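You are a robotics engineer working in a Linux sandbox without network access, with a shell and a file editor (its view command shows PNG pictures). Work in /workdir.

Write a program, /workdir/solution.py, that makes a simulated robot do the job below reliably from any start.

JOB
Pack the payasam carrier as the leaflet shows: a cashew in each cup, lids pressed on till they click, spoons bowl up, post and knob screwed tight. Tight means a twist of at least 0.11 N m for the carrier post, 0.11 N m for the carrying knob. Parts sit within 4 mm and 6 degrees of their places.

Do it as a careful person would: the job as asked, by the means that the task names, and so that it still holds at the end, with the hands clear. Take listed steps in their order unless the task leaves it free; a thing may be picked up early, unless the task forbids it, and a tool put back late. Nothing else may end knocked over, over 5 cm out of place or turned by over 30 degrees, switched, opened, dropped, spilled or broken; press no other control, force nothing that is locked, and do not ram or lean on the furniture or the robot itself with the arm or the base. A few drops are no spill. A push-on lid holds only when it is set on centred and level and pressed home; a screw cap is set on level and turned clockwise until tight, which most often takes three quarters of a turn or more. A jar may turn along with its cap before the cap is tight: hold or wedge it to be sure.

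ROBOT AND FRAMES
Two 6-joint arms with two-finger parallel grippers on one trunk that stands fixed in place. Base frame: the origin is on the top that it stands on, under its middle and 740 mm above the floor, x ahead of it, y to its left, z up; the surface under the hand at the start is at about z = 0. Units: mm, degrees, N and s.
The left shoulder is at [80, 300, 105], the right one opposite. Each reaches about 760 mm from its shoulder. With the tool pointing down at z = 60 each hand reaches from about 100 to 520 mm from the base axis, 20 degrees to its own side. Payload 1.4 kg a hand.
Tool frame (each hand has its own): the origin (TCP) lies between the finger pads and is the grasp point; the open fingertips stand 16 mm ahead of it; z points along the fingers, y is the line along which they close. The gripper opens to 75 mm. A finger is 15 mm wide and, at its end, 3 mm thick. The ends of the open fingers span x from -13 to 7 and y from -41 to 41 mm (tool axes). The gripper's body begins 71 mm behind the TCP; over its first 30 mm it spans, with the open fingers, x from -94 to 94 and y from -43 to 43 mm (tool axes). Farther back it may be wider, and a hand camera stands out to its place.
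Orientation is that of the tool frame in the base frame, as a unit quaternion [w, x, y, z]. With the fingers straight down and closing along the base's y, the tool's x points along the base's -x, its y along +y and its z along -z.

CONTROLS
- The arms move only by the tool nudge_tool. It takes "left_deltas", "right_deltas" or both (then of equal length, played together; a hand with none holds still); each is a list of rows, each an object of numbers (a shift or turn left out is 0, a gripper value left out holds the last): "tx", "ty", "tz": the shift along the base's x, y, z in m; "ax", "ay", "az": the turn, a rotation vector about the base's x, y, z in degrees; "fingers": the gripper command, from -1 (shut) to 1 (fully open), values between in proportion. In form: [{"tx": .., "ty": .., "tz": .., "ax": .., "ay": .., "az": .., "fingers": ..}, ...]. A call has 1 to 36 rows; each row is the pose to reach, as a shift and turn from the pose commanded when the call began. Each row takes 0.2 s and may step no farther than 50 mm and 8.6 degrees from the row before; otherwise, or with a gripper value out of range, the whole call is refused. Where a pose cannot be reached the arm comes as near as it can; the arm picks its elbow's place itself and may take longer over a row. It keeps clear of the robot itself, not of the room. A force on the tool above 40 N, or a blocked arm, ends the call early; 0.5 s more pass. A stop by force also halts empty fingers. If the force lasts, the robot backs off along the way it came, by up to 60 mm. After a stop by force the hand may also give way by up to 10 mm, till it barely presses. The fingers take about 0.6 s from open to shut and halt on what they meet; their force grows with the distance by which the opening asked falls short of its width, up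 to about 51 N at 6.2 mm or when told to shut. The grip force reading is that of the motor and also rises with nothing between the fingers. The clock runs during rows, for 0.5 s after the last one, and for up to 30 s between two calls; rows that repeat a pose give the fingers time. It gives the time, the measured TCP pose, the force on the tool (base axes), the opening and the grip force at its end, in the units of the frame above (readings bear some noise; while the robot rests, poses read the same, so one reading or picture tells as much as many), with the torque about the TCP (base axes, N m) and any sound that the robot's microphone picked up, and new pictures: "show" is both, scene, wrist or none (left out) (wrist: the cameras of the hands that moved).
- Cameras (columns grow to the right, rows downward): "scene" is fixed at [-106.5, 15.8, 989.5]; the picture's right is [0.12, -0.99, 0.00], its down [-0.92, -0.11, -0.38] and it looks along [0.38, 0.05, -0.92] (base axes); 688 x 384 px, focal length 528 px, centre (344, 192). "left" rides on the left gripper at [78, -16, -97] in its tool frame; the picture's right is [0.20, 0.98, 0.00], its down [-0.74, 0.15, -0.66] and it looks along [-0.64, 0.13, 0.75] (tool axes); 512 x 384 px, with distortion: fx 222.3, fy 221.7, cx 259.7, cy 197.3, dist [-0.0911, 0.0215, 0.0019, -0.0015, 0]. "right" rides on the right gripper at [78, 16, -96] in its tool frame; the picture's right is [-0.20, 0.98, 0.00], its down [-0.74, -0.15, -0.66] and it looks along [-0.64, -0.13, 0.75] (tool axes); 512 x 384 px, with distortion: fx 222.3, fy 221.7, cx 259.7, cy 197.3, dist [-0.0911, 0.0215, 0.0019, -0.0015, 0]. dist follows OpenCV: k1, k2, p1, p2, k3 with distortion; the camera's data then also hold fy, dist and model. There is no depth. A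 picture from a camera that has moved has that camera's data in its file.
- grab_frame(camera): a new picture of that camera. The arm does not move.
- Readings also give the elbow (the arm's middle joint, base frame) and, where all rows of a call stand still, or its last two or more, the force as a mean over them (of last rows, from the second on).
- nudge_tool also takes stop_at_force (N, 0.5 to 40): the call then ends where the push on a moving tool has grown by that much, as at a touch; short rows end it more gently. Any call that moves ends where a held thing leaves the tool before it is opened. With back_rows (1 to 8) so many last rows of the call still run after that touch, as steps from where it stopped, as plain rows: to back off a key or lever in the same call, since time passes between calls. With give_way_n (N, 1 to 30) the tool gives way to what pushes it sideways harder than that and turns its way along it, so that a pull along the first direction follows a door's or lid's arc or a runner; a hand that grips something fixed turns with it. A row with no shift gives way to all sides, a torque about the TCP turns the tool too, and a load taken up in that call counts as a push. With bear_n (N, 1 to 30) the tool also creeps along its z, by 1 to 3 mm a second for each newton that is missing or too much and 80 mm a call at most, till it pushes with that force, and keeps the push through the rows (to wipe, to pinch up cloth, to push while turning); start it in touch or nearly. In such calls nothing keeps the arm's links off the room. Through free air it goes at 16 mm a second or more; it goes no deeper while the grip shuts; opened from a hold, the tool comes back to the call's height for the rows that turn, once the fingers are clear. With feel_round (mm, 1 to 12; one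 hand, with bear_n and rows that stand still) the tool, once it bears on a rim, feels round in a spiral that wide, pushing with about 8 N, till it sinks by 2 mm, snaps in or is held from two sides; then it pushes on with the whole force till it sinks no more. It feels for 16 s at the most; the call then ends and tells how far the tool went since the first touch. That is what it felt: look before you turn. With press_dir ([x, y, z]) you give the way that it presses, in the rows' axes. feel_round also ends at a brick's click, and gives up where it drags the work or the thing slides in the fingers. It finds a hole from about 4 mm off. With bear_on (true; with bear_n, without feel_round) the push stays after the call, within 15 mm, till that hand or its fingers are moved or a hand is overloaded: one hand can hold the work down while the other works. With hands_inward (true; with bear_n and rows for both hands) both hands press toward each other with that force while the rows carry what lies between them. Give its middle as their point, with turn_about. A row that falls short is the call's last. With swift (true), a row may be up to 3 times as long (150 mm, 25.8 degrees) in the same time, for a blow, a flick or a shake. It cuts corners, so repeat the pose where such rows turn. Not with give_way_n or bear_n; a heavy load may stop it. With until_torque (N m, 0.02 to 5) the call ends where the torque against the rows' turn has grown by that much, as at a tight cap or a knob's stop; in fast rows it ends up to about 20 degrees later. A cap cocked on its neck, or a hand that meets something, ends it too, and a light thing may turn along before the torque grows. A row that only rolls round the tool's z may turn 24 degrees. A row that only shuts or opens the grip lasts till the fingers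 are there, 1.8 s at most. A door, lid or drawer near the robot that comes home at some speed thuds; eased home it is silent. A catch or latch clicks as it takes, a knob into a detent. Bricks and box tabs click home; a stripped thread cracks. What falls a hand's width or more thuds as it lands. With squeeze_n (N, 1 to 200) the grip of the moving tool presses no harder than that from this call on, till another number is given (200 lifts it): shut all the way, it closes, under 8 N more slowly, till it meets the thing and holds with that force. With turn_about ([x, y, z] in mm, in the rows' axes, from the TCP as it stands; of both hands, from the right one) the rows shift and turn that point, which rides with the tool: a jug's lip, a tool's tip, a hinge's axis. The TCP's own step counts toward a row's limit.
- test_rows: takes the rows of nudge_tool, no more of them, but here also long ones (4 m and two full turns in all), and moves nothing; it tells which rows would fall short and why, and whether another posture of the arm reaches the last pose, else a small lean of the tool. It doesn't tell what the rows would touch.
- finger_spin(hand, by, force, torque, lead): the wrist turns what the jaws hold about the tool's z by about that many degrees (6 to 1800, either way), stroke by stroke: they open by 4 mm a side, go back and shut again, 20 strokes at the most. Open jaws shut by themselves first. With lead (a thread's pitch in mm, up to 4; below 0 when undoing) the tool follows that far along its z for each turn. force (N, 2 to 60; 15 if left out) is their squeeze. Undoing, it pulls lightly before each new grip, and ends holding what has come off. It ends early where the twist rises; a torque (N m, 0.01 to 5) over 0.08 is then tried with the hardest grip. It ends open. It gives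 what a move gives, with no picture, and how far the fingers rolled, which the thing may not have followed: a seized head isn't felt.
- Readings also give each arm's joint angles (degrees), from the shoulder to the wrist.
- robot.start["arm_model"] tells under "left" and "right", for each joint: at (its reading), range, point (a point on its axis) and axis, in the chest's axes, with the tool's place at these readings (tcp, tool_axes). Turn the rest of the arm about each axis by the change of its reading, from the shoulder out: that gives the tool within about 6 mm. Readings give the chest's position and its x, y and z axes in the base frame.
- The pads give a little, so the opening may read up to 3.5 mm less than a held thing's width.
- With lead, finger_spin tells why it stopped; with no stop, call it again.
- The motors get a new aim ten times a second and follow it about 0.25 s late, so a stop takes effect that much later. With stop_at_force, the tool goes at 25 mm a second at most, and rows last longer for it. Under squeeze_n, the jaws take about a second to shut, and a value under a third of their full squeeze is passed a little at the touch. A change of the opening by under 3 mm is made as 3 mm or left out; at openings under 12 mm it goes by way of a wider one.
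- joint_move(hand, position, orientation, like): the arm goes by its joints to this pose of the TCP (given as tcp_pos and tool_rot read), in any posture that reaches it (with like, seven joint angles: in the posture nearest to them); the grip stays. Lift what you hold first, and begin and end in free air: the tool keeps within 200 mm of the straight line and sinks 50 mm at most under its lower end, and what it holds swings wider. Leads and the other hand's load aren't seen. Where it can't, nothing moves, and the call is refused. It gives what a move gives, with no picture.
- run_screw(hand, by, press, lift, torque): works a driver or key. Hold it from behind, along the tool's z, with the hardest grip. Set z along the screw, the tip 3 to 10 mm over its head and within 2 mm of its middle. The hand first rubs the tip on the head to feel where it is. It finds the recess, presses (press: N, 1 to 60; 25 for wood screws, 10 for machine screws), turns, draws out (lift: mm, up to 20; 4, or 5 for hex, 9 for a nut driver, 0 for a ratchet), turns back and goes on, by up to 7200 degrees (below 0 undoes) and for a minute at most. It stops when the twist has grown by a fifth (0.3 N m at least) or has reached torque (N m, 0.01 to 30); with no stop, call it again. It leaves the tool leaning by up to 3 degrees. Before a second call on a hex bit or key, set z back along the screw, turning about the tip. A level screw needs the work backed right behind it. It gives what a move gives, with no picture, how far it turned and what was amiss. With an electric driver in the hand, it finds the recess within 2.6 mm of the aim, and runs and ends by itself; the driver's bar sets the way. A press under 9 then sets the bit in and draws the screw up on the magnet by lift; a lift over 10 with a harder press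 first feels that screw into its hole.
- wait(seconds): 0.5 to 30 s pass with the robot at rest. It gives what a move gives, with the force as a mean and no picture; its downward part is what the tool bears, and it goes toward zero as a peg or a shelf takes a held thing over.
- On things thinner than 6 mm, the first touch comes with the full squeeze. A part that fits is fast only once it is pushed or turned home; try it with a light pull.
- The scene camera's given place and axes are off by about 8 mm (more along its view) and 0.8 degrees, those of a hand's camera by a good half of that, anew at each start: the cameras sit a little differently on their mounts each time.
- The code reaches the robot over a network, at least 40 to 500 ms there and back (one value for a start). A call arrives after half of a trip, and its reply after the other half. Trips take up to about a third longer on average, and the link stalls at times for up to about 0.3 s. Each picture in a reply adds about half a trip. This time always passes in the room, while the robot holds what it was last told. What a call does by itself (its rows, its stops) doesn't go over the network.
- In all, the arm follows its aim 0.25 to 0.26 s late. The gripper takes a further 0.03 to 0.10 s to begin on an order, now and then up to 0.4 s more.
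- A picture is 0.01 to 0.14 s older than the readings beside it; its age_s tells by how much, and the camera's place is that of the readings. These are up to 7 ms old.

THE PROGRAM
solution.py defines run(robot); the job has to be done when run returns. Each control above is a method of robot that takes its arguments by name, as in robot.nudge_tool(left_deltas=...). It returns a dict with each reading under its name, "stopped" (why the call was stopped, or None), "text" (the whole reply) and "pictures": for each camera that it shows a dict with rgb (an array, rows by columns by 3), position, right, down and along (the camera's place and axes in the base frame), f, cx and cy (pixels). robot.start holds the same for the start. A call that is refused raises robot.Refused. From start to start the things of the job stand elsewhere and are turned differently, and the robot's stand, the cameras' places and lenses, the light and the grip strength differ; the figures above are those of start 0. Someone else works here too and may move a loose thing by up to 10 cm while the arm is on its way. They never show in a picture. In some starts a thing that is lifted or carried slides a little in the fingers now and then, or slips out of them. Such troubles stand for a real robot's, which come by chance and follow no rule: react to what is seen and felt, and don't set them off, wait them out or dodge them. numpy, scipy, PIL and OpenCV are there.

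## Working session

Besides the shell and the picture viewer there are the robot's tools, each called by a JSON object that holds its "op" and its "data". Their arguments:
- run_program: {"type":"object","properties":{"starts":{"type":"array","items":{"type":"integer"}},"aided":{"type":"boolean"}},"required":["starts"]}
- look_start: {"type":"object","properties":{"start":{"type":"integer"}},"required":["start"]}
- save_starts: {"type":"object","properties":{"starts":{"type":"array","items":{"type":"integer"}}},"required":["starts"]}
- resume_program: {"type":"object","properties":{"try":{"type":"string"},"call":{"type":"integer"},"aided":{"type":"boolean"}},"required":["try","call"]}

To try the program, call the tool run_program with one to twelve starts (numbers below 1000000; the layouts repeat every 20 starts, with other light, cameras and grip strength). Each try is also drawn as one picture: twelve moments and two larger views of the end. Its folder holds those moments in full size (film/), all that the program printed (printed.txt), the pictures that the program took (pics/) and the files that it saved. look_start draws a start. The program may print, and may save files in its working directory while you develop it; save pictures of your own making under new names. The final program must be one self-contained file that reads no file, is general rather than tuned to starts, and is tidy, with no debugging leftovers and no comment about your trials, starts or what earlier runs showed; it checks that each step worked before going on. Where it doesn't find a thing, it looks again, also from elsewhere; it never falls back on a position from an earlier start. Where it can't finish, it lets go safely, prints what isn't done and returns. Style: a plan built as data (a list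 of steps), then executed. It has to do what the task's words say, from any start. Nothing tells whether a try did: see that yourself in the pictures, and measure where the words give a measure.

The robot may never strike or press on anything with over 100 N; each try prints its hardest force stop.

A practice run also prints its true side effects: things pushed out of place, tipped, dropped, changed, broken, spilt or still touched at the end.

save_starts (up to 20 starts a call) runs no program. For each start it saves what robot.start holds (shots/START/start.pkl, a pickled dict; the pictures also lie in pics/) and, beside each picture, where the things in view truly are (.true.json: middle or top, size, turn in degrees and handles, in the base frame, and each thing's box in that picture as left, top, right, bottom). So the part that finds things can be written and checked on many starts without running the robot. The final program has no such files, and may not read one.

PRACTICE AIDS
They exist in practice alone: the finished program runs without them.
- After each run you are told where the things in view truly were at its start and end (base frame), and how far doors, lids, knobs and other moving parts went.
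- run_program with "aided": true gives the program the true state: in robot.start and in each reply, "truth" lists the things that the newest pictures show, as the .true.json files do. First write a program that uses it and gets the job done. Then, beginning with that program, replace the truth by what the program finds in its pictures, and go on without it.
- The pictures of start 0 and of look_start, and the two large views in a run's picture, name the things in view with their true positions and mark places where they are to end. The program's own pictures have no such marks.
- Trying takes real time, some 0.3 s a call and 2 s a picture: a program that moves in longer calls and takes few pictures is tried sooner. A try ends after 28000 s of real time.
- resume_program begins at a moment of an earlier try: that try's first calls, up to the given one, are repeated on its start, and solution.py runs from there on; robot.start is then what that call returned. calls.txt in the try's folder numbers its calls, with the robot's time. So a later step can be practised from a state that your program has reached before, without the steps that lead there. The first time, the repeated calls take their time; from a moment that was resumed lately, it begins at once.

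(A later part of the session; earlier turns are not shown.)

```bash
cd /workdir; sed -n 300,495p src/e_job.py
```

```text
    # ---- taking and leaving

    def take(self, grasp):
        room, arm, body, kind, aim = self.room, grasp.arm, grasp.body, grasp.body.kind, grasp.tool
        above = kind.shape.height - kind.tips
        close = min(above, 25) + 6

        def check():
            before = bearing(body.pose()[:3, 0])
            if not room.look(arm, {body: resting(5, 0.1, 45) if kind is CASHEW else NUDGED}).shows(body):
                body.misses += 3
                raise Trouble(f'the {kind.name} is not where it was')
            if not kind.sides:
                grasp.take += before - bearing(body.pose()[:3, 0])

        self.call(arm)
        for each in self.arms:
            each.clicked = False
        self.tried.append((grasp, body.place(), grasp.take + bearing(body.pose()[:3, 0])))
        room.travel(arm, aim(above + 25), max(grasp.opening(), 0 if kind is CASHEW else 45))
        check()
        if self.elbow_room(arm, body, aim(), grasp.take, grasp.spare)[0] < -2:
            raise Trouble(f'there is no room for the fingers at the {kind.name}')
        arm.drive(arm.reaching(aim(close)), 12, grasp.opening())
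        arm.settle(aim(close), 1.5, TIP)
        check()
        last = 0 if not kind.low else 4 if self.elbow_room(arm, body, aim(), grasp.take, grasp.spare)[0] > 5 else close
        if last < close:
            arm.drive(arm.reaching(aim(last + 2)), 8)
            arm.settle(aim(last), 1.2, TIP)
            room.look(arm)
        arm.settle(aim(last), 0.7 if last == close else 1.1, TIP)
        if last:
            arm.descend(aim())
        self.pinch(arm, body)
        arm.drive(arm.reaching(raised(arm.pose(), np.array([14, 28, 42] if kind is SPOON else [15]))), 8)
        self.watch(arm)

    def shove(self, body):
        """Pushes a hemmed-in cashew along the rim, with the fingers as a fork; returns whether there was a way."""
        room, arm, start, found = self.room, self.nearest(body.place()), body.pose(), []
        for way in np.outer((1, -1), np.cross(UP, room.nearest_rim(body.place())[1])):
            yaws = bearing(way) - bearing(start[:3, 0]) + np.add.outer((0, 180), (-10, 0, 10)).ravel()
            cost = sum(self.costs(arm, body, frame(run * way) @ start, yaws, 15, -FORK) for run in (-22, 15, 50))
            found += [Grasp(cost[i, k] + (TILTS[k] / 13) ** 2, body, arm, TILTS[k], yaws[i], 0, -22 * way, -FORK)
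                      for i, k in np.argwhere(cost < np.inf) if way @ unit(body.place() - arm.chain.points[0]) > -0.3]
        grasp = cheapest(found)
        if grasp.cost == np.inf:
            return False
        say('SHOVE', body.place().round(), round(grasp.cost, 1), grasp.tilt, round(wrapped(grasp.take + bearing(body.pose()[:3, 0]))), grasp.shift.round())
        self.call(arm)
        room.travel(arm, grasp.tool(30), grasp.opening())
        room.look(arm)
        arm.settle(grasp.tool(14), 1.2, TIP)
        arm.drive(arm.reaching(frame(np.outer(np.linspace(0, -3.3, 6), grasp.shift)) @ grasp.tool(0.5)), 5)
        arm.rise(45)
        body.attach(None, frame(-3 * grasp.shift) @ start, NUDGED)
        body.misses = 3
        return True

    def shut(self, arm, body):
        kind = body.kind
        arm.grip(0, squeeze_n=kind.squeeze)
        arm.grip(0)
        if not kind.width - kind.give < arm.width < kind.width + kind.give / 3:
            self.room.belief.loosen(body, resting(2, 0.1, 5))
            body.misses += 3 * (kind is CASHEW)
            raise Trouble(f'the fingers closed to {arm.width} mm on the {kind.name}')

    def pinch(self, arm, body):
        """Shuts the fingers on a part, which they centre between their pads."""
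        kind = body.kind
        self.shut(arm, body)
        local = inv(arm.pose()) @ body.pose()
        pinch = apply(local, (kind.tips + 5) * UP)
        local = twisted(local, np.array([0, -pinch[1], 0, 0, 0, 0]), pinch)
        axis = local[:3, 2]
        local = twisted(local, np.r_[0, 0, 0, np.cross(axis, unit(axis * [1, 0, 1])) / RAD], pinch * [1, 0, 1])
        shift = lever(local[:3, 3] - pinch)
        cov = shift @ spread(0.8, 0.3, 0.8, 0.6, 1.5, 1) @ shift.T
        if kind is CASHEW:
            cov += spread(1, 1, 1, 6, 6, 6)
        body.attach(arm, arm.pose() @ local, cov)
        arm.held = body

    def clamp(self, arm):
        """Squeezes a soft part so that it cannot swing; it is then too far out of shape to be followed in pictures."""
        arm.grip(0, squeeze_n=CLAMP)
        arm.held.squashed = True
        say('  clamped', arm.width)

    def holding(self, arm):
        return arm.held and arm.width > arm.held.kind.width - arm.held.kind.give - 2

    def watch(self, arm, helper=None, doubts=None):
        """Checks that the part is still in the fingers and how it sits there, from two sides if there is a helper."""
        room, body = self.room, arm.held
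        if not self.holding(arm):
            raise Trouble(f'the {body.kind.name} slipped out of the fingers')
        room.belief.loosen(body, slipping(body) * (0.15 if helper else 0.01))
        shot = room.look(arm, {} if helper and body.kind is SPOON else {body: slipping(body), **(doubts or {})})
        return room.look(helper, {body: slipping(body)}) if helper else shot

    def bring_helper(self, grasp, seat):
        """Sets the idle hand where its camera sees the seat from the side; None if there is no such place."""
        room, arm, helper = self.room, grasp.arm, self.room.other(grasp.arm)
        target, heading = seat.pose()[:3, 3], helper.heading(seat.pose()[:3, 3])
        work = np.array([self.carrying(grasp, seat, height) for height in np.linspace(0, seat.depth + 70, 4)])
        busy, cloud = np.vstack(arm.chain.bones(arm.reaching(work))), hand_cloud(helper, FULL_OPENING)
        poses = np.array([frame(target * [1, 1, 0] + spin(heading + yaw) @ (-back, 0, 0) + height * UP,
                                pointing(heading + yaw, tilt))
                          for back in (95, 115, 135, 160, 190) for height in (125, 150)
                          for tilt in (45, 35, 25, 15, 0) for yaw in (0, 20, -20, 40, -40)])
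        joints, margin = helper.postures(poses)
        fits = (margin > 5) & (norm((poses[:, :3, 3] - helper.chain.points[0])[:, :2], axis=1) > 110)
        for pose, bones in zip(poses[fits], helper.chain.bones(joints[fits])):
            if cdist(bones, busy).min() < ARMS_APART or room.clearance(pose, cloud)[0] < 18:
                continue
            path = room.course(helper, pose, FULL_OPENING)
            passed = np.vstack(np.linspace([helper.joints, *path[:-1]], path, 6))
            if cdist(np.vstack(helper.chain.bones(passed)), busy).min() > ARMS_APART - 15:
                helper.drive(path, 35, FULL_OPENING)
                say('  helper', np.flatnonzero((poses == pose).all((1, 2))), round(cdist(bones, busy).min()))
                return helper

    def carrying(self, grasp, seat, height, aside=(0, 0)):
        """The tool's pose that has the held part upright, this far above its seat, and the fingers off the table."""
        body, goal = grasp.arm.held, seat.pose()
        axes = spin(bearing(goal[:3, 0])) @ pointing(grasp.leave, grasp.tilt)
        place = apply(goal, spin(grasp.leave) @ (*aside, height))
        if body.kind is not CASHEW:
            axes = righting(axes @ body.local[:3, 2], 20 if seat.parent else 6) @ axes
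        pose = frame(place - axes @ body.local[:3, 3], axes)
        return raised(pose, max(self.room.floor(place) + height - apply(pose, TIP)[2], 0))

    def lower(self, grasp, seat, height, aside=(0, 0), pace=3):
        grasp.arm.drive(grasp.arm.reaching(self.carrying(grasp, seat, height, aside)), pace, pressing=True)

    def stir(self, grasp, seat, height):
        """Circles under light pressure, to let the part find its mouth."""
        ways = [(r * c, r * s) for r, c, s in zip((1.5, 2, 2, 2, 2, 2, 2, 0), *arc(0, 420, 8))]
        grasp.arm.drive(grasp.arm.reaching(np.array([self.carrying(grasp, seat, height, way) for way in ways])),
                        1.5, pressing=True)

    def hover(self, grasp, seat):
        """Carries the held part to above its seat, and makes sure that the carrier is still there."""
        room, arm = self.room, grasp.arm
        for _ in range(3):
            height = max(seat.depth + 18, TUBE_TOP + 12 - seat.pose()[2, 3])
            room.travel(arm, self.carrying(grasp, seat, height), pace=25)
            if room.sees_carrier(self.watch(arm, doubts={room.carrier: NUDGED})):
                return
            say('  CARRIER?')
            self.find_carrier(arm)
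        raise Trouble('the carrier cannot be made out')

    def insert(self, grasp, seat):
        """Lines the held part up over its seat and lets it down, until it goes in; returns the helper, if any."""
        arm, mouth = grasp.arm, seat.depth
        body = arm.held
        self.hover(grasp, seat)
        helper = self.bring_helper(grasp, seat) if seat.play < 2 else None
        self.watch(arm, helper)
        if body.kind is WASHER:
            self.clamp(arm)
        start = body.local
        for aside in DITHER:
            slid = between(start, body.local)
            if body.kind not in (SPOON, CASHEW) and (abs(slid[4]) > 20 or slid[2] < -7):
                raise Trouble(f'the {body.kind.name} has shifted in the fingers')
            arm.drive(arm.reaching(self.carrying(grasp, seat, mouth + 8, aside)), 8)
            if arm.hindered:
                helper = self.call(arm)
            arm.settle(self.carrying(grasp, seat, mouth + 4, aside), 1.8, body.local[:3, 3])
            self.watch(arm, helper)
            arm.settle(self.carrying(grasp, seat, mouth + 3, aside), seat.play, body.local[:3, 3])
            probe = max(mouth - 8, -3) if body.kind is not CASHEW else 0
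            self.lower(grasp, seat, probe, aside)
            say('  first', seat.offset(body).round(1), round(lean(body.pose()), 1), arm.force)
            if mouth and seat.offset(body)[2] > max(mouth - 3, 3) and body.kind is not SPOON:
                self.stir(grasp, seat, probe)
                say('  stirred', seat.offset(body).round(1), round(lean(body.pose()), 1), arm.force)
            self.watch(arm, helper)
            say('  seen', seat.offset(body).round(1), round(lean(body.pose()), 1))
            if body.kind is SPOON:
                if seat.offset(body)[2] < mouth - 3.5 and norm(seat.offset(body)[:2]) < 7:
                    self.prop(grasp, seat)
                    return helper
                continue
            for push in (3, 6):
                if 1.2 < seat.offset(body)[2] < mouth - 2.5 and lean(body.pose()) < 10:
                    self.lower(grasp, seat, -push, pace=4)
                    self.watch(arm, helper)
                    say('  second', seat.offset(body).round(1), round(lean(body.pose()), 1), arm.force)
            if seat.holds(body):
                return helper
```

```bash
cd /workdir; cat src/b_see.py
```

```text
# -------------------------------------------------------------- estimation

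class Belief:
    """The joint covariance of everything that is estimated; each node keeps its own mean."""

    def __init__(self):
        self.cov, self.nodes = np.zeros((0, 0)), []

    def enrol(self, node, cov):
        node.slot = slice(len(self.cov), len(self.cov) + len(cov))
        self.cov = np.pad(self.cov, (0, len(cov)))
        self.nodes.append(node)
        self.loosen(node, cov)

    def loosen(self, node, cov):
        self.cov[node.slot, node.slot] += cov

    def reset(self, node, cov):
        self.cov[node.slot] = self.cov[:, node.slot] = 0
        self.loosen(node, cov)

    def update(self, rows, weight, pull):
        """Takes in evidence, in information form, on these combinations of the state."""
        cross = self.cov @ rows.T
        gain = cross @ inv(np.eye(len(rows)) + weight @ rows @ cross)
        self.cov -= gain @ weight @ cross.T
        self.cov = (self.cov + self.cov.T) / 2
        change = gain @ pull
        for node in self.nodes:
            node.correct(change[node.slot])


class Body:
    """A rigid thing that rests in the room or rides on a parent (the carrier or a hand)."""
    squashed = False

    def __init__(self, belief, kind, local, cov, parent=None):
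        self.belief, self.kind, self.local, self.parent = belief, kind, local, parent
        self.misses = 0
        belief.enrol(self, cov)

    def base(self):
        return self.parent.pose() if self.parent else np.eye(4)

    def pose(self):
        return self.base() @ self.local

    def place(self):
        return self.pose()[:3, 3]

    def middle(self):
        return apply(self.pose(), self.kind.shape.middle)

    def correct(self, twist):
        self.local = twisted(self.local, twist)

    def sway(self, point):
        """How its own twist, given in the parent's axes, moves it about a point of the room."""
        return lever(point - self.place()) @ np.kron(np.eye(2), self.base()[:3, :3])

    def motion(self, point):
        rows = self.parent.motion(point) if self.parent else np.zeros((6, len(self.belief.cov)))
        rows[:, self.slot] += self.sway(point)
        return rows

    def attach(self, parent, pose, cov):
        self.parent, self.misses, self.squashed = parent, 0, False
        self.local = inv(self.base()) @ pose
        self.belief.reset(self, cov)


class Shot:
    """One picture of a hand camera, prepared for fitting outlines."""

    def __init__(self, picture, camera):
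        self.lens = picture['f'], picture['fy'], picture['cx'], picture['cy'], picture['dist']
        self.camera = camera
        rgb = picture['rgb'].astype(np.float32) + 8
        self.image = cv2.GaussianBlur(20 * np.sqrt(rgb), (0, 0), 0.6)
        gx, gy = (cv2.Sobel(self.image, -1, *order) / 8 for order in ((1, 0), (0, 1)))
        xx, xy, yy = (gx * gx).sum(2), (gx * gy).sum(2), (gy * gy).sum(2)
        c, s = (v[:, None, None].astype(np.float32) for v in arc(0, 157.5, 8))
        slope = np.sqrt(np.maximum(xx * c * c + 2 * xy * c * s + yy * s * s, 0))
        slope = np.minimum(slope / 18, 1)
        self.ridges = {0: slope - np.roll(slope, 4, 0)}
        red, green, blue = np.log(cv2.GaussianBlur(rgb, (0, 0), 0.8)).transpose(2, 0, 1)
        bright = np.maximum(red, green)
        self.tint = np.dstack([red - green, green - blue, bright - np.median(bright[:280])])
        self.arm, self.fits, self.unexplained = None, {}, None
        self.free = np.pad(np.ones(np.subtract(red.shape, 8), np.uint8), 4)

    def shows(self, body):
        fit = self.fits.get(body)
        return bool(fit and fit.support > body.kind.clear and fit.share > 0.2)

    def ridge(self, blur):
        """For eight directions, how clearly an edge runs across each pixel."""
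        if blur not in self.ridges:
            self.ridges[blur] = np.array([cv2.GaussianBlur(m, (0, 0), blur) for m in self.ridges[0]])
        return self.ridges[blur]

    def project(self, points):
        fx, fy, cx, cy, (k1, k2, p1, p2, _) = self.lens
        local = (points - self.camera[:3, 3]) @ self.camera[:3, :3]
        x, y = (local[..., i] / np.maximum(local[..., 2], 1) for i in (0, 1))
        r2 = np.minimum(x * x + y * y, 4)
        scale = 1 + k1 * r2 + k2 * r2 * r2
        return np.stack([fx * (x * scale + 2 * p1 * x * y + p2 * (r2 + 2 * x * x)) + cx,
                         fy * (y * scale + 2 * p2 * x * y + p1 * (r2 + 2 * y * y)) + cy], -1)

    def index(self, pixels):
        rows, columns = self.free.shape
        return (np.clip(pixels[..., 1] + 0.5, 0, rows - 1).astype(int),
                np.clip(pixels[..., 0] + 0.5, 0, columns - 1).astype(int))

    def blot(self, mask, points, margin):
        """Clears the mask where the convex hull of these points shows."""
        hull = cv2.convexHull(np.clip(self.project(points), -2000, 2000).astype(np.int32))
        cv2.fillPoly(mask, [hull], 0)
        cv2.polylines(mask, [hull], True, 0, 2 * margin + 1)

    def across(self, points, tangents):
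        """The pixels of outline points, the picture's normals there, and their direction bins."""
        pixels = self.project(points)
        normals = unit(self.project(points + 0.1 * tangents) - pixels)[:, ::-1] * [-1, 1]
        return pixels, normals, np.round(bearing(normals) / 22.5).astype(int) % 8

    def flow(self, points, about):
        """How the points' pixels move under a twist."""
        moves = np.concatenate([np.tile(np.eye(3), (len(points), 1, 1)),
                                np.cross(np.eye(3), (points - about)[:, None]) * RAD], 1)
        pixels = self.project(points)[:, None]
        return (self.project(points[:, None] + 0.05 * moves) - pixels).transpose(0, 2, 1) / 0.05

    def edges(self, pixels, normals, reach=5):
        """Offsets along the normals, and the strength of the edge that peaks at each."""
        offsets = np.arange(-reach - 1, reach + 1.1, 0.5)
        line = pixels[:, None] + offsets[:, None] * normals[:, None]
        beside = normals[:, None, ::-1] * [-1, 1]
        strip = sum(cv2.remap(self.image, (line + k * beside).astype(np.float32), None, cv2.INTER_CUBIC,
                              borderMode=cv2.BORDER_REPLICATE) for k in (-1, 0, 1)) / 3
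        slope = norm(strip[:, 2:] - strip[:, :-2], axis=2)
        a, b, c = slope[:, :-2], slope[:, 1:-1], slope[:, 2:]
        shift = np.clip(0.25 * (a - c) / np.minimum(a - 2 * b + c, -1e-6), -0.5, 0.5)
        return offsets[2:-2] + shift, np.where((b > a) & (b >= c) & (b > 4), b, 0)

    def align(self, pixels, bins, flow, cov, seed):
        """The twist within this covariance that lays an outline best on the picture's edges."""
        values, vectors = np.linalg.eigh(cov)
        root = vectors * np.sqrt(np.maximum(values, 1e-9))
        pick = slice(None, None, len(pixels) // 150 + 1)
        pixels, bins, flow = pixels[pick], bins[pick], flow[pick] @ root
        doubt = np.sqrt(np.square(flow).sum((1, 2)).mean())
        if doubt < 0.8:
            return np.zeros(6)
        random = np.random.default_rng(seed)
        tries = random.normal(size=(int(np.clip(500 * doubt, 600, 5000)), 6)) * 1.4
        for blur in (3, 2, 2, 2, 1, 1, 1) if doubt > 6 else (2, 1, 1, 1) if doubt > 3 else (1, 1):
            moved = pixels + (tries @ flow.reshape(-1, 6).T).reshape(len(tries), -1, 2)
            score = self.ridge(blur)[(bins, *self.index(moved))].mean(1) - 0.002 * np.square(tries).sum(1)
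            best = tries[np.argsort(-score)[:20]]
            scatter = random.normal(size=(400, 20)) @ (best - best.mean(0)) / 4.5
            tries = np.vstack([best, best[random.integers(10, size=400)] + 0.7 * scatter])
        return root @ best[0]


@dataclass
class Match:
    """An outline fitted to a picture: the twist found, what it tells, and how well it fits."""
    twist: np.ndarray
    weight: np.ndarray
    pull: np.ndarray
    support: float
    share: float
    length: int

    def soften(self, cov):
        """Allows for an error of the model, which no number of edge points averages out."""
        gain = inv(np.eye(6) + self.weight @ cov)
        self.weight, self.pull = gain @ self.weight, gain @ self.pull
        return self


def guesses(doubt):
    """Twists to start a search from, several if a thing may have turned far, and the doubt round each."""
    axis = 3 + doubt.diagonal()[3:].argmax()
    sigma = np.sqrt(doubt[axis, axis])
    if sigma < 20:
        return np.zeros((1, 6)), doubt
    way, count = doubt[axis] / sigma, int(sigma / 8)
    return np.outer(np.arange(-count, count + 1) * 20 / sigma, way), doubt - np.outer(way, way) * (1 - 64 / sigma ** 2)


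def outline(shot, shape, pose, screens=(), pitch=2.5):
    """The outline of a shape that a shot can show, and what share of the whole that is."""
    eye = shot.camera[:3, 3]
    near = apply(inv(pose), eye)
    points, tangents, normals = shape.outline(near, pitch * norm(near - shape.middle) / shot.lens[0])
    keep = ~shape.hides(points + 0.3 * normals, near)
    whole = keep.sum()
    points, tangents, normals = apply(pose, points), tangents @ pose[:3, :3].T, normals @ pose[:3, :3].T
    keep &= shot.free[shot.index(shot.project(points))] > 0
    for screen, where in screens:
        into = inv(where)
        keep[keep] = ~screen.hides(apply(into, points[keep] + 0.4 * normals[keep]), apply(into, eye))
    return points[keep], tangents[keep], keep.sum() / max(whole, 1)


def match(shot, shape, pose, cov, screens=(), seed=0):
    """Fits a shape, whose twist about its middle has this covariance; None if it is out of sight."""
    about, twist = apply(pose, shape.middle), np.zeros(6)
    for coarse in (True, False):
        points, tangents, share = outline(shot, shape, twisted(pose, twist, about), screens)
        if len(points) < 12:
            return None
        pixels, normals, bins = shot.across(points, tangents)
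        flow = shot.flow(points, about + twist[:3])
        if coarse:
            twist = shot.align(pixels, bins, flow, cov, seed)
    start, rows, each = twist, np.einsum('ki,kij->kj', normals, flow), np.arange(len(points))
    offsets, strength = shot.edges(pixels, normals)
    for scale in (1.5, 1.2, 1.0, 0.9, 0.9):
        gaps = offsets - (rows @ (twist - start))[:, None]
        best = (np.sqrt(strength) * np.exp(-0.5 * (gaps / scale) ** 2)).argmax(1)
        gap, clear = gaps[each, best], np.minimum(strength[each, best] / 15, 1)
        trust = clear / (1 + (gap / (0.55 * scale)) ** 2) ** 1.5 / 0.5 ** 2
        weight, pull = rows.T @ (rows * trust[:, None]), rows.T @ (trust * (gap + rows @ twist))
        twist = cov @ solve(np.eye(6) + weight @ cov, pull)
    found = shot.index(pixels + flow @ (twist - start))
    support = np.mean(np.maximum(shot.ridge(0)[(bins, *found)], 0) * (abs(gap) < 1))
    return Match(twist, weight, pull, support, share, len(points)).soften(spread(0.15, 0.15, 0.25, 0.2, 0.2, 0.2))
```

```bash
cd /workdir; cat src/d_room.py
```

```text
# -------------------------------------------------------------------- room

WORK_AREA = ((90, 530), (-640, 640))
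LEAFLET_WIDTH = 480


def resting(aside, height=0.1, yaw=0.0):
    """The doubt about a thing that stands level."""
    return spread(aside, aside, height, 0.1, 0.1, yaw)


def columns(shape):
    """Upright cylinders (x, y, top, radius) that together hold a shape."""
    found = []
    for piece in shape.pieces:
        if isinstance(piece, Lathe):
            found += [(*piece.at[:2], z, r) for r, z in piece.profile
                      if r > 0 and ((piece.profile >= (r, z)).all(1)).sum() == 1]
        else:
            found += [(x, y, z + r, 8) for x, y, z, r in piece.knots[::3]]
    return np.array(found)


def hand_cloud(arm, opening):
    """Points on the fingers, the gripper's body and the camera, in the tool frame, for one opening or several."""
    points = [(x, 25 * s, -68, s) for x in np.linspace(-94, 25, 11) for s in np.linspace(-1, 1, 11)]
    points += [(x, y, -82, 0) for x in (60, 78, 95) for y in (-6, 9, 23, 38)]
    for z in (14, 8, 2, -5, -14, -24, -35, -45, -55):
        back, thick = -6 - 0.88 * (14 - z), np.interp(z, (-55, -14, 14), (25, 7.5, 3))
        points += [(x, s * y, z, s) for x in np.linspace(back, 6.5, int(2.6 - back / 9))
                   for y in (0, thick) for s in (-1, 1)]
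    points = np.array(points)
    return (points[:, :3] + np.multiply.outer(opening / 2, np.outer(points[:, 3], (0, 1, 0)))) * [1, -arm.side, 1]


class Room:
    """What is known of the table: the things on it, and how to see them and keep clear of them."""

    def __init__(self, robot):
        self.robot, self.belief, self.bodies = robot, Belief(), []
        self.arms = [Arm(robot, name, self.belief) for name in ('left', 'right')]
        for arm in self.arms:
            arm.team = self.arms
        self.carrier, self.trays, self.leaflet = None, [], None

    def add(self, kind, local, cov, parent=None):
        self.bodies.append(Body(self.belief, kind, local, cov, parent))
        return self.bodies[-1]

    def all(self, kind):
        return [body for body in self.bodies if body.kind is kind]

    def aboard(self, body):
        """Whether this is the carrier or something that rides on it."""
        return isinstance(body, Body) and (body is self.carrier or self.aboard(body.parent))

    def sees_carrier(self, shot):
        """Whether a shot shows the carrier, with all that rides on it, where it is thought to be."""
        fits = [fit for body, fit in shot.fits.items() if fit and self.aboard(body)]
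        return sum(fit.support * fit.length for fit in fits) > 0.27 * max(sum(fit.length for fit in fits), 150)

    def other(self, arm):
        return self.arms[arm is self.arms[0]]

    def snap(self, arm):
        return Shot(self.robot.grab_frame(camera=arm.name)['pictures'][arm.name], arm.camera.pose())

    def see_fingers(self, arm):
        """Learns from the fingers' outline how the camera sits on the hand."""
        shot = self.snap(arm)
        shape = Shape(*(Wire(np.c_[edge, np.zeros(len(edge))], inner=(0, 0, 0)) for edge in arm.finger_edges()))
        about = apply(arm.pose(), shape.middle)
        rows = arm.motion(about) - arm.camera.motion(about)
        fit = match(shot, shape, arm.pose(), rows @ self.belief.cov @ rows.T)
        if fit.support > 0.4:
            self.belief.update(rows, fit.weight, fit.pull)
        return fit.support > 0.4

    def look(self, arm, doubts=None):
        """Takes a picture and follows every known thing in it, the most telling one first.

        doubts gives, for things that may have shifted, how far to look round them.
        """
        shot, doubts = self.snap(arm), doubts or {}
        shot.arm, shot.fits = arm, {}
        shot.free[278:] = 0
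        for edge in arm.finger_edges():
            shot.blot(shot.free, apply(arm.pose(), edge), 3)
        eye, other = shot.camera[:3, 3], self.other(arm)
        cloud, beside = hand_cloud(other, other.width), apply(inv(other.pose()), eye)[1]
        for part in (cloud[:, 2] < -60, (cloud[:, 2] > -60) & (cloud[:, 1] * beside > 0)):
            points = apply(other.pose(), cloud[part])
            if apply(inv(shot.camera), points)[:, 2].min() > 40:
                shot.blot(shot.free, points, 1)
        for body in sorted(self.bodies, key=lambda b: norm(b.middle() - eye) / b.kind.shape.size):
            if norm(body.middle() - eye) < 290 + 2 * body.kind.shape.size and not body.squashed:
                self.follow(shot, body, doubts.get(body))
        shot.camera = arm.camera.pose()
        return shot

    def screens(self, shot, body):
        """The shapes and poses of the other things that may hide this one."""
        eye, middle, found = shot.camera[:3, 3], body.middle(), []
        for other in self.bodies:
            if other is not body and len(other.kind.shape.bands):
                offset, ray = other.middle() - eye, middle - eye
                nearest = ray * np.clip(offset @ ray / (ray @ ray), 0, 1)
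                if norm(offset - nearest) < other.kind.shape.size + body.kind.shape.size:
                    found.append((other.kind.shape, other.pose()))
        return found

    def sight(self, shot, body):
        """How the state moves a thing, about its middle, relative to the shot's camera."""
        shot.camera = shot.arm.camera.pose()
        return body.motion(body.middle()) - shot.arm.camera.motion(body.middle())

    def follow(self, shot, body, doubt=None):
        """Fits a thing's outline in the newest shot and takes the result in if it is clear."""
        rows, sway, kind = self.sight(shot, body), body.sway(body.middle()), body.kind
        cov, screens = rows @ self.belief.cov @ rows.T, self.screens(shot, body)
        fit = match(shot, kind.shape, body.pose(), cov, screens)
        if doubt is not None:
            twists, rest = guesses(doubt)
            cov, least, best = cov + sway @ rest @ sway.T, max(kind.clear, fit.support + 0.08 if fit else 0), None
            for twist in twists:
                wide = match(shot, kind.shape, body.base() @ twisted(body.local, twist), cov, screens)
                if (wide and wide.support > least and wide.share > 0.3 - 0.1 * (kind is CARRIER)
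                        and wide.twist @ solve(cov, wide.twist) < 14):
                    fit, least, best = wide, wide.support, twist
            if best is not None:
                body.correct(best)
                self.belief.loosen(body, rest)
                rows = self.sight(shot, body)
        shot.fits[body] = fit
        if fit and fit.support > kind.clear:
            if body.parent is shot.arm:
                depth = np.r_[body.middle() - shot.camera[:3, 3], 0, 0, 0] * 0.7 / kind.shape.size
                fit.soften(np.outer(depth, depth))
            self.belief.update(rows, fit.weight, fit.pull)
            body.misses = 0
        elif fit and fit.share > 0.5 and fit.support < 0.6 * kind.clear:
            body.misses += 1

    def catch_carrier(self, shot):
        """Finds the carrier anew, in a shot whose camera may still stand far from where it is thought."""
        aboard = [body for body in self.bodies if self.aboard(body)]
        score, pose = self.search(CARRIER, [shot], 1, aboard)[0]
        if score < 0.08:
            return False
        about = apply(pose, CARRIER.shape.middle)
        rows, flow = shot.arm.camera.motion(about), shot.flow(about[None], about)[0] / 5
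        cov = rows @ self.belief.cov @ rows.T + resting(60, yaw=7)
        cov = cov - cov @ flow.T @ solve(flow @ cov @ flow.T + np.eye(2), flow @ cov)
        before = bearing(self.carrier.pose()[:3, 0]) if self.carrier else 0
        poses = frame(pose[:3, 3], spin(before + np.arange(-45, 45, 15.)))
        fits = [match(shot, CARRIER.shape, pose, cov, seed=k) for k, pose in enumerate(poses)]
        pose, fit = max(zip(poses, fits), key=lambda pair: pair[1].support if pair[1] else 0)
        if not fit or fit.support < CARRIER.clear * (0.7 if len(aboard) > 2 else 1):
            return False
        self.carrier = self.carrier or self.add(CARRIER, pose, resting(60))
        self.carrier.attach(None, pose, resting(60, yaw=7))
        self.belief.update(self.sight(shot, self.carrier), fit.weight / 4, fit.pull / 4)
        self.belief.loosen(self.carrier, resting(4, yaw=1))
        self.belief.loosen(shot.arm, spread(*[0.1] * 3, *[0.4] * 3, *[0] * 21))
        self.follow(shot, self.carrier)
        return shot.shows(self.carrier)

    def evidence(self, shot, kind, places, blur):
        """How much a shot speaks for a thing at each of these nearby places and each of its turns."""
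        eye, centre = shot.camera[:3, 3], places.mean(0)
        distance, shape = norm(centre - eye), kind.shape
        scores, weights = np.zeros((2, len(kind.yaws), len(places)))
        if distance > 400 + shape.size or not shot.free[shot.index(shot.project(places + shape.middle))].any():
            return scores, weights
        for k, axes in enumerate(spin(np.array(kind.yaws, float))):
            spots = shot.index(shot.project(places[:, None] + kind.patch @ axes.T))
            shown, (mean, scale) = shot.unexplained[spots], kind.tint
            alike = np.exp(-0.5 * np.square((shot.tint[spots] - mean) / scale).sum(2))
            alike = (alike * shown).sum(1) / np.maximum(shown.sum(1), 1)
            weights[k] = shown.mean(1) ** 2 * (250 / distance) ** 2
            likely = alike > 0.1
            if likely.any():
                near = (eye - centre) @ axes
                points, tangents, normals = shape.outline(near, max(3, shape.size / 10))
                keep = np.flatnonzero(~shape.hides(points + 0.3 * normals, near))
                points, tangents = (v[keep[::len(keep) // 90 + 1]] @ axes.T for v in (points, tangents))
                spots = shot.index(shot.project(places[likely, None] + points))
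                shown, bins = shot.unexplained[spots], shot.across(centre + points, tangents)[2]
                edge = (shot.ridge(blur)[(bins, *spots)] * shown).sum(1) / (shown.sum(1) + 3)
                scores[k, likely] = (edge + 0.03) * np.sqrt(alike[likely]) * blur
        return scores, weights

    def search(self, kind, shots, count, ignore=()):
        """The likeliest free places for things of a kind, as (score, pose), best first."""
        step = float(np.clip(round(kind.shape.radius / 10), 2, 6))
        xs, ys = (np.arange(*ends, step) for ends in WORK_AREA)
        grid = np.stack(np.broadcast_arrays(xs[:, None], ys, 0.), -1)
        grid[..., 2] = self.floor(grid)
        total, weight = np.zeros((2, len(kind.yaws), len(xs), len(ys)), np.float32)
        tile, known = int(90 / step), [b for b in self.bodies if b.kind is not STAND and b not in ignore]
        for shot in shots:
            shot.unexplained = shot.free.copy()
            for body in known:
                shot.blot(shot.unexplained, apply(body.pose(), body.kind.shape.cloud), 1)
            scores, weights = np.zeros((2, *total.shape), np.float32)
            for i in range(0, len(xs), tile):
                for j in range(0, len(ys), tile):
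                    part = grid[i:i + tile, j:j + tile]
                    found = self.evidence(shot, kind, part.reshape(-1, 3), 3 if kind is CARRIER else 1)
                    cell = np.s_[:, i:i + tile, j:j + tile]
                    scores[cell], weights[cell] = (f.reshape(-1, *part.shape[:2]) for f in found)
            total += weights * np.array([cv2.dilate(s, np.ones((3, 3))) + s for s in scores]) / 2
            weight += weights
        score, best = total / (weight + 0.4), []
        if kind is SPOON:
            score *= grid[..., 2] == TRAY_FLOOR
        apart = max(kind.shape.radius, kind.shape.height / 4)
        taken = [(body.place(), apart if body.kind is kind else body.kind.shape.radius) for body in known]
        for _ in range(count):
            for place, radius in taken:
                score[:, norm((grid - place)[..., :2], axis=2) < radius + 0.7 * kind.shape.radius] = -1
            k, i, j = np.unravel_index(score.argmax(), score.shape)
            best.append((score[k, i, j], frame(grid[i, j], spin(float(kind.yaws[k])))))
            taken = [(grid[i, j], apart)]
        return best

    def backing(self, kind, pose, cov, shots):
        """How well a thing's outline fits, over all the shots that would show it at this pose."""
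        screens = [(body.kind.shape, body.pose()) for body in self.bodies
                   if len(body.kind.shape.bands) and norm(body.place() - pose[:3, 3]) < 150]
        fits = [match(shot, kind.shape, pose, cov, screens) for shot in shots
                if norm(shot.camera[:3, 3] - pose[:3, 3]) < 420]
        fits = [fit for fit in fits if fit and fit.share > 0.5]
        return sum(fit.support * fit.length ** 2 for fit in fits) / (sum(fit.length ** 2 for fit in fits) + 1)

    def find_trays(self, shots):
        """The trays, as the rectangles round what looks teal from above."""
        xs, ys = (np.arange(low - 40, high + 40, 2.) for low, high in WORK_AREA)
        grid = np.stack(np.broadcast_arrays(xs[:, None], ys, TRAY_RIM - 2), -1)
        teal = weight = 1e-3
        for shot in shots:
            spots = shot.index(shot.project(grid))
            near = shot.free[spots] * (250 / norm(grid - shot.camera[:3, 3], axis=2)) ** 4
            teal, weight = teal + near * (shot.tint[spots][..., 0] < -0.2), weight + near
        mask = cv2.morphologyEx(np.uint8((teal / weight > 0.5) & (weight > 0.05)), cv2.MORPH_OPEN, np.ones((4, 4)))
        self.trays = []
        for contour in cv2.findContours(mask, cv2.RETR_EXTERNAL, cv2.CHAIN_APPROX_SIMPLE)[0]:
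            if cv2.contourArea(contour) > 2500:
                (x, y), size, yaw = cv2.minAreaRect(np.float32(grid[contour[:, 0, 1], contour[:, 0, 0], :2]))
                self.trays.append((frame((x, y, 0), spin(yaw)), np.divide(size, 2)))

    def floor(self, points):
        """The height of what things stand on: a tray or the table."""
        inside = np.zeros(points.shape[:-1], bool)
        for pose, half in self.trays:
            inside |= (abs(apply(inv(pose), points)[..., :2]) < half).all(-1)
        return inside * TRAY_FLOOR

    def rims(self):
        """Upright cylinders (x, y, top, radius) along the trays' rims."""
        found = [np.zeros((0, 4))]
        for pose, half in self.trays:
            corners = (half - 0.5) * [(1, 1), (-1, 1), (-1, -1), (1, -1), (1, 1)]
            rim = np.vstack([np.linspace(a, b, 60) for a, b in zip(corners, corners[1:])])
            found.append(np.c_[apply(pose, np.c_[rim, [TRAY_RIM] * len(rim)]), [3.5] * len(rim)])
        return np.vstack(found)

    def nearest_rim(self, place):
        """How far a place is from the nearest rim, and the way off it."""
        gaps = (place - self.rims()[:, :3]) * [1, 1, 0]
        near = norm(gaps, axis=1) + 1
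        return near.min(initial=999), unit(near ** -4 @ gaps)

    def obstacles(self, ignore=()):
        """Such cylinders round the rims and all that is not in a hand."""
        found = [self.rims()]
        for body in self.bodies:
            if body not in ignore and not isinstance(body.parent, Arm):
                own = columns(body.kind.shape)
                found.append(np.c_[apply(body.pose(), own[:, :3]), own[:, 3]])
        return np.vstack(found)

    def clearance(self, poses, cloud, ignore=(), wall=True):
        """For each tool pose, how far these points of the hand stay from the things on the table."""
        points = apply(poses.reshape(-1, 4, 4), cloud).astype(np.float32)
        clear = np.minimum(np.where(cloud[..., 2] < -20, points[..., 2] - TRAY_FLOOR, 20), 20)
        if wall and self.leaflet is not None:
            x, y, z = np.moveaxis(points - self.leaflet, -1, 0)
            clear = np.minimum(clear, np.maximum(0.25 * z - x, abs(y) - LEAFLET_WIDTH / 2))
        order = np.argsort(points[..., 2], axis=None)
        flat, clear = points.reshape(-1, 3)[order], clear.ravel()
        for x, y, top, radius in self.obstacles(ignore):
            count = np.searchsorted(flat[:, 2], top + 20)
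            low = flat[:count]
            gaps = np.maximum(np.hypot(low[:, 0] - x, low[:, 1] - y) - radius, low[:, 2] - top)
            clear[order[:count]] = np.minimum(clear[order[:count]], gaps)
        return clear.reshape(len(points), -1).min(1)

    def course(self, arm, goal, opening=None):
        """Postures that lift the hand as far as needed, swing it over and lower it to a pose."""
        cloud = hand_cloud(arm, max(arm.width, opening or 0))
        if arm.held:
            cloud = np.vstack([cloud, apply(arm.held.local, arm.held.kind.shape.cloud)])
        ends = arm.pose(), goal
        for lift in range(0, 200, 15):
            level = max(end[2, 3] for end in ends) + lift
            heights = [np.linspace(0, level - end[2, 3], int((level - end[2, 3]) / 25 + 1.95)) for end in ends]
            rise, fall = (arm.reaching(raised(end, height), roughly=True) for end, height in zip(ends, heights))
            swing = np.linspace(rise[-1], fall[-1], int(abs(rise[-1] - fall[-1]).max() / 1.5) + 2)
            if self.clearance(arm.truly(swing)[0], cloud, wall=False).min() > 14:
                break
        corner = [rise[-1]] if len(rise) > 1 else []
        return np.array([*rise[1:], *corner, *fall[::-1]])

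    def travel(self, arm, goal, opening=None, pace=30):
        arm.drive(self.course(arm, goal, opening), pace, opening)

    def view(self, arm, place, yaw, tilt, doubts=None):
        self.travel(arm, frame(place, pointing(yaw, tilt)), None if arm.held else FULL_OPENING, pace=40)
        return self.look(arm, doubts)
```

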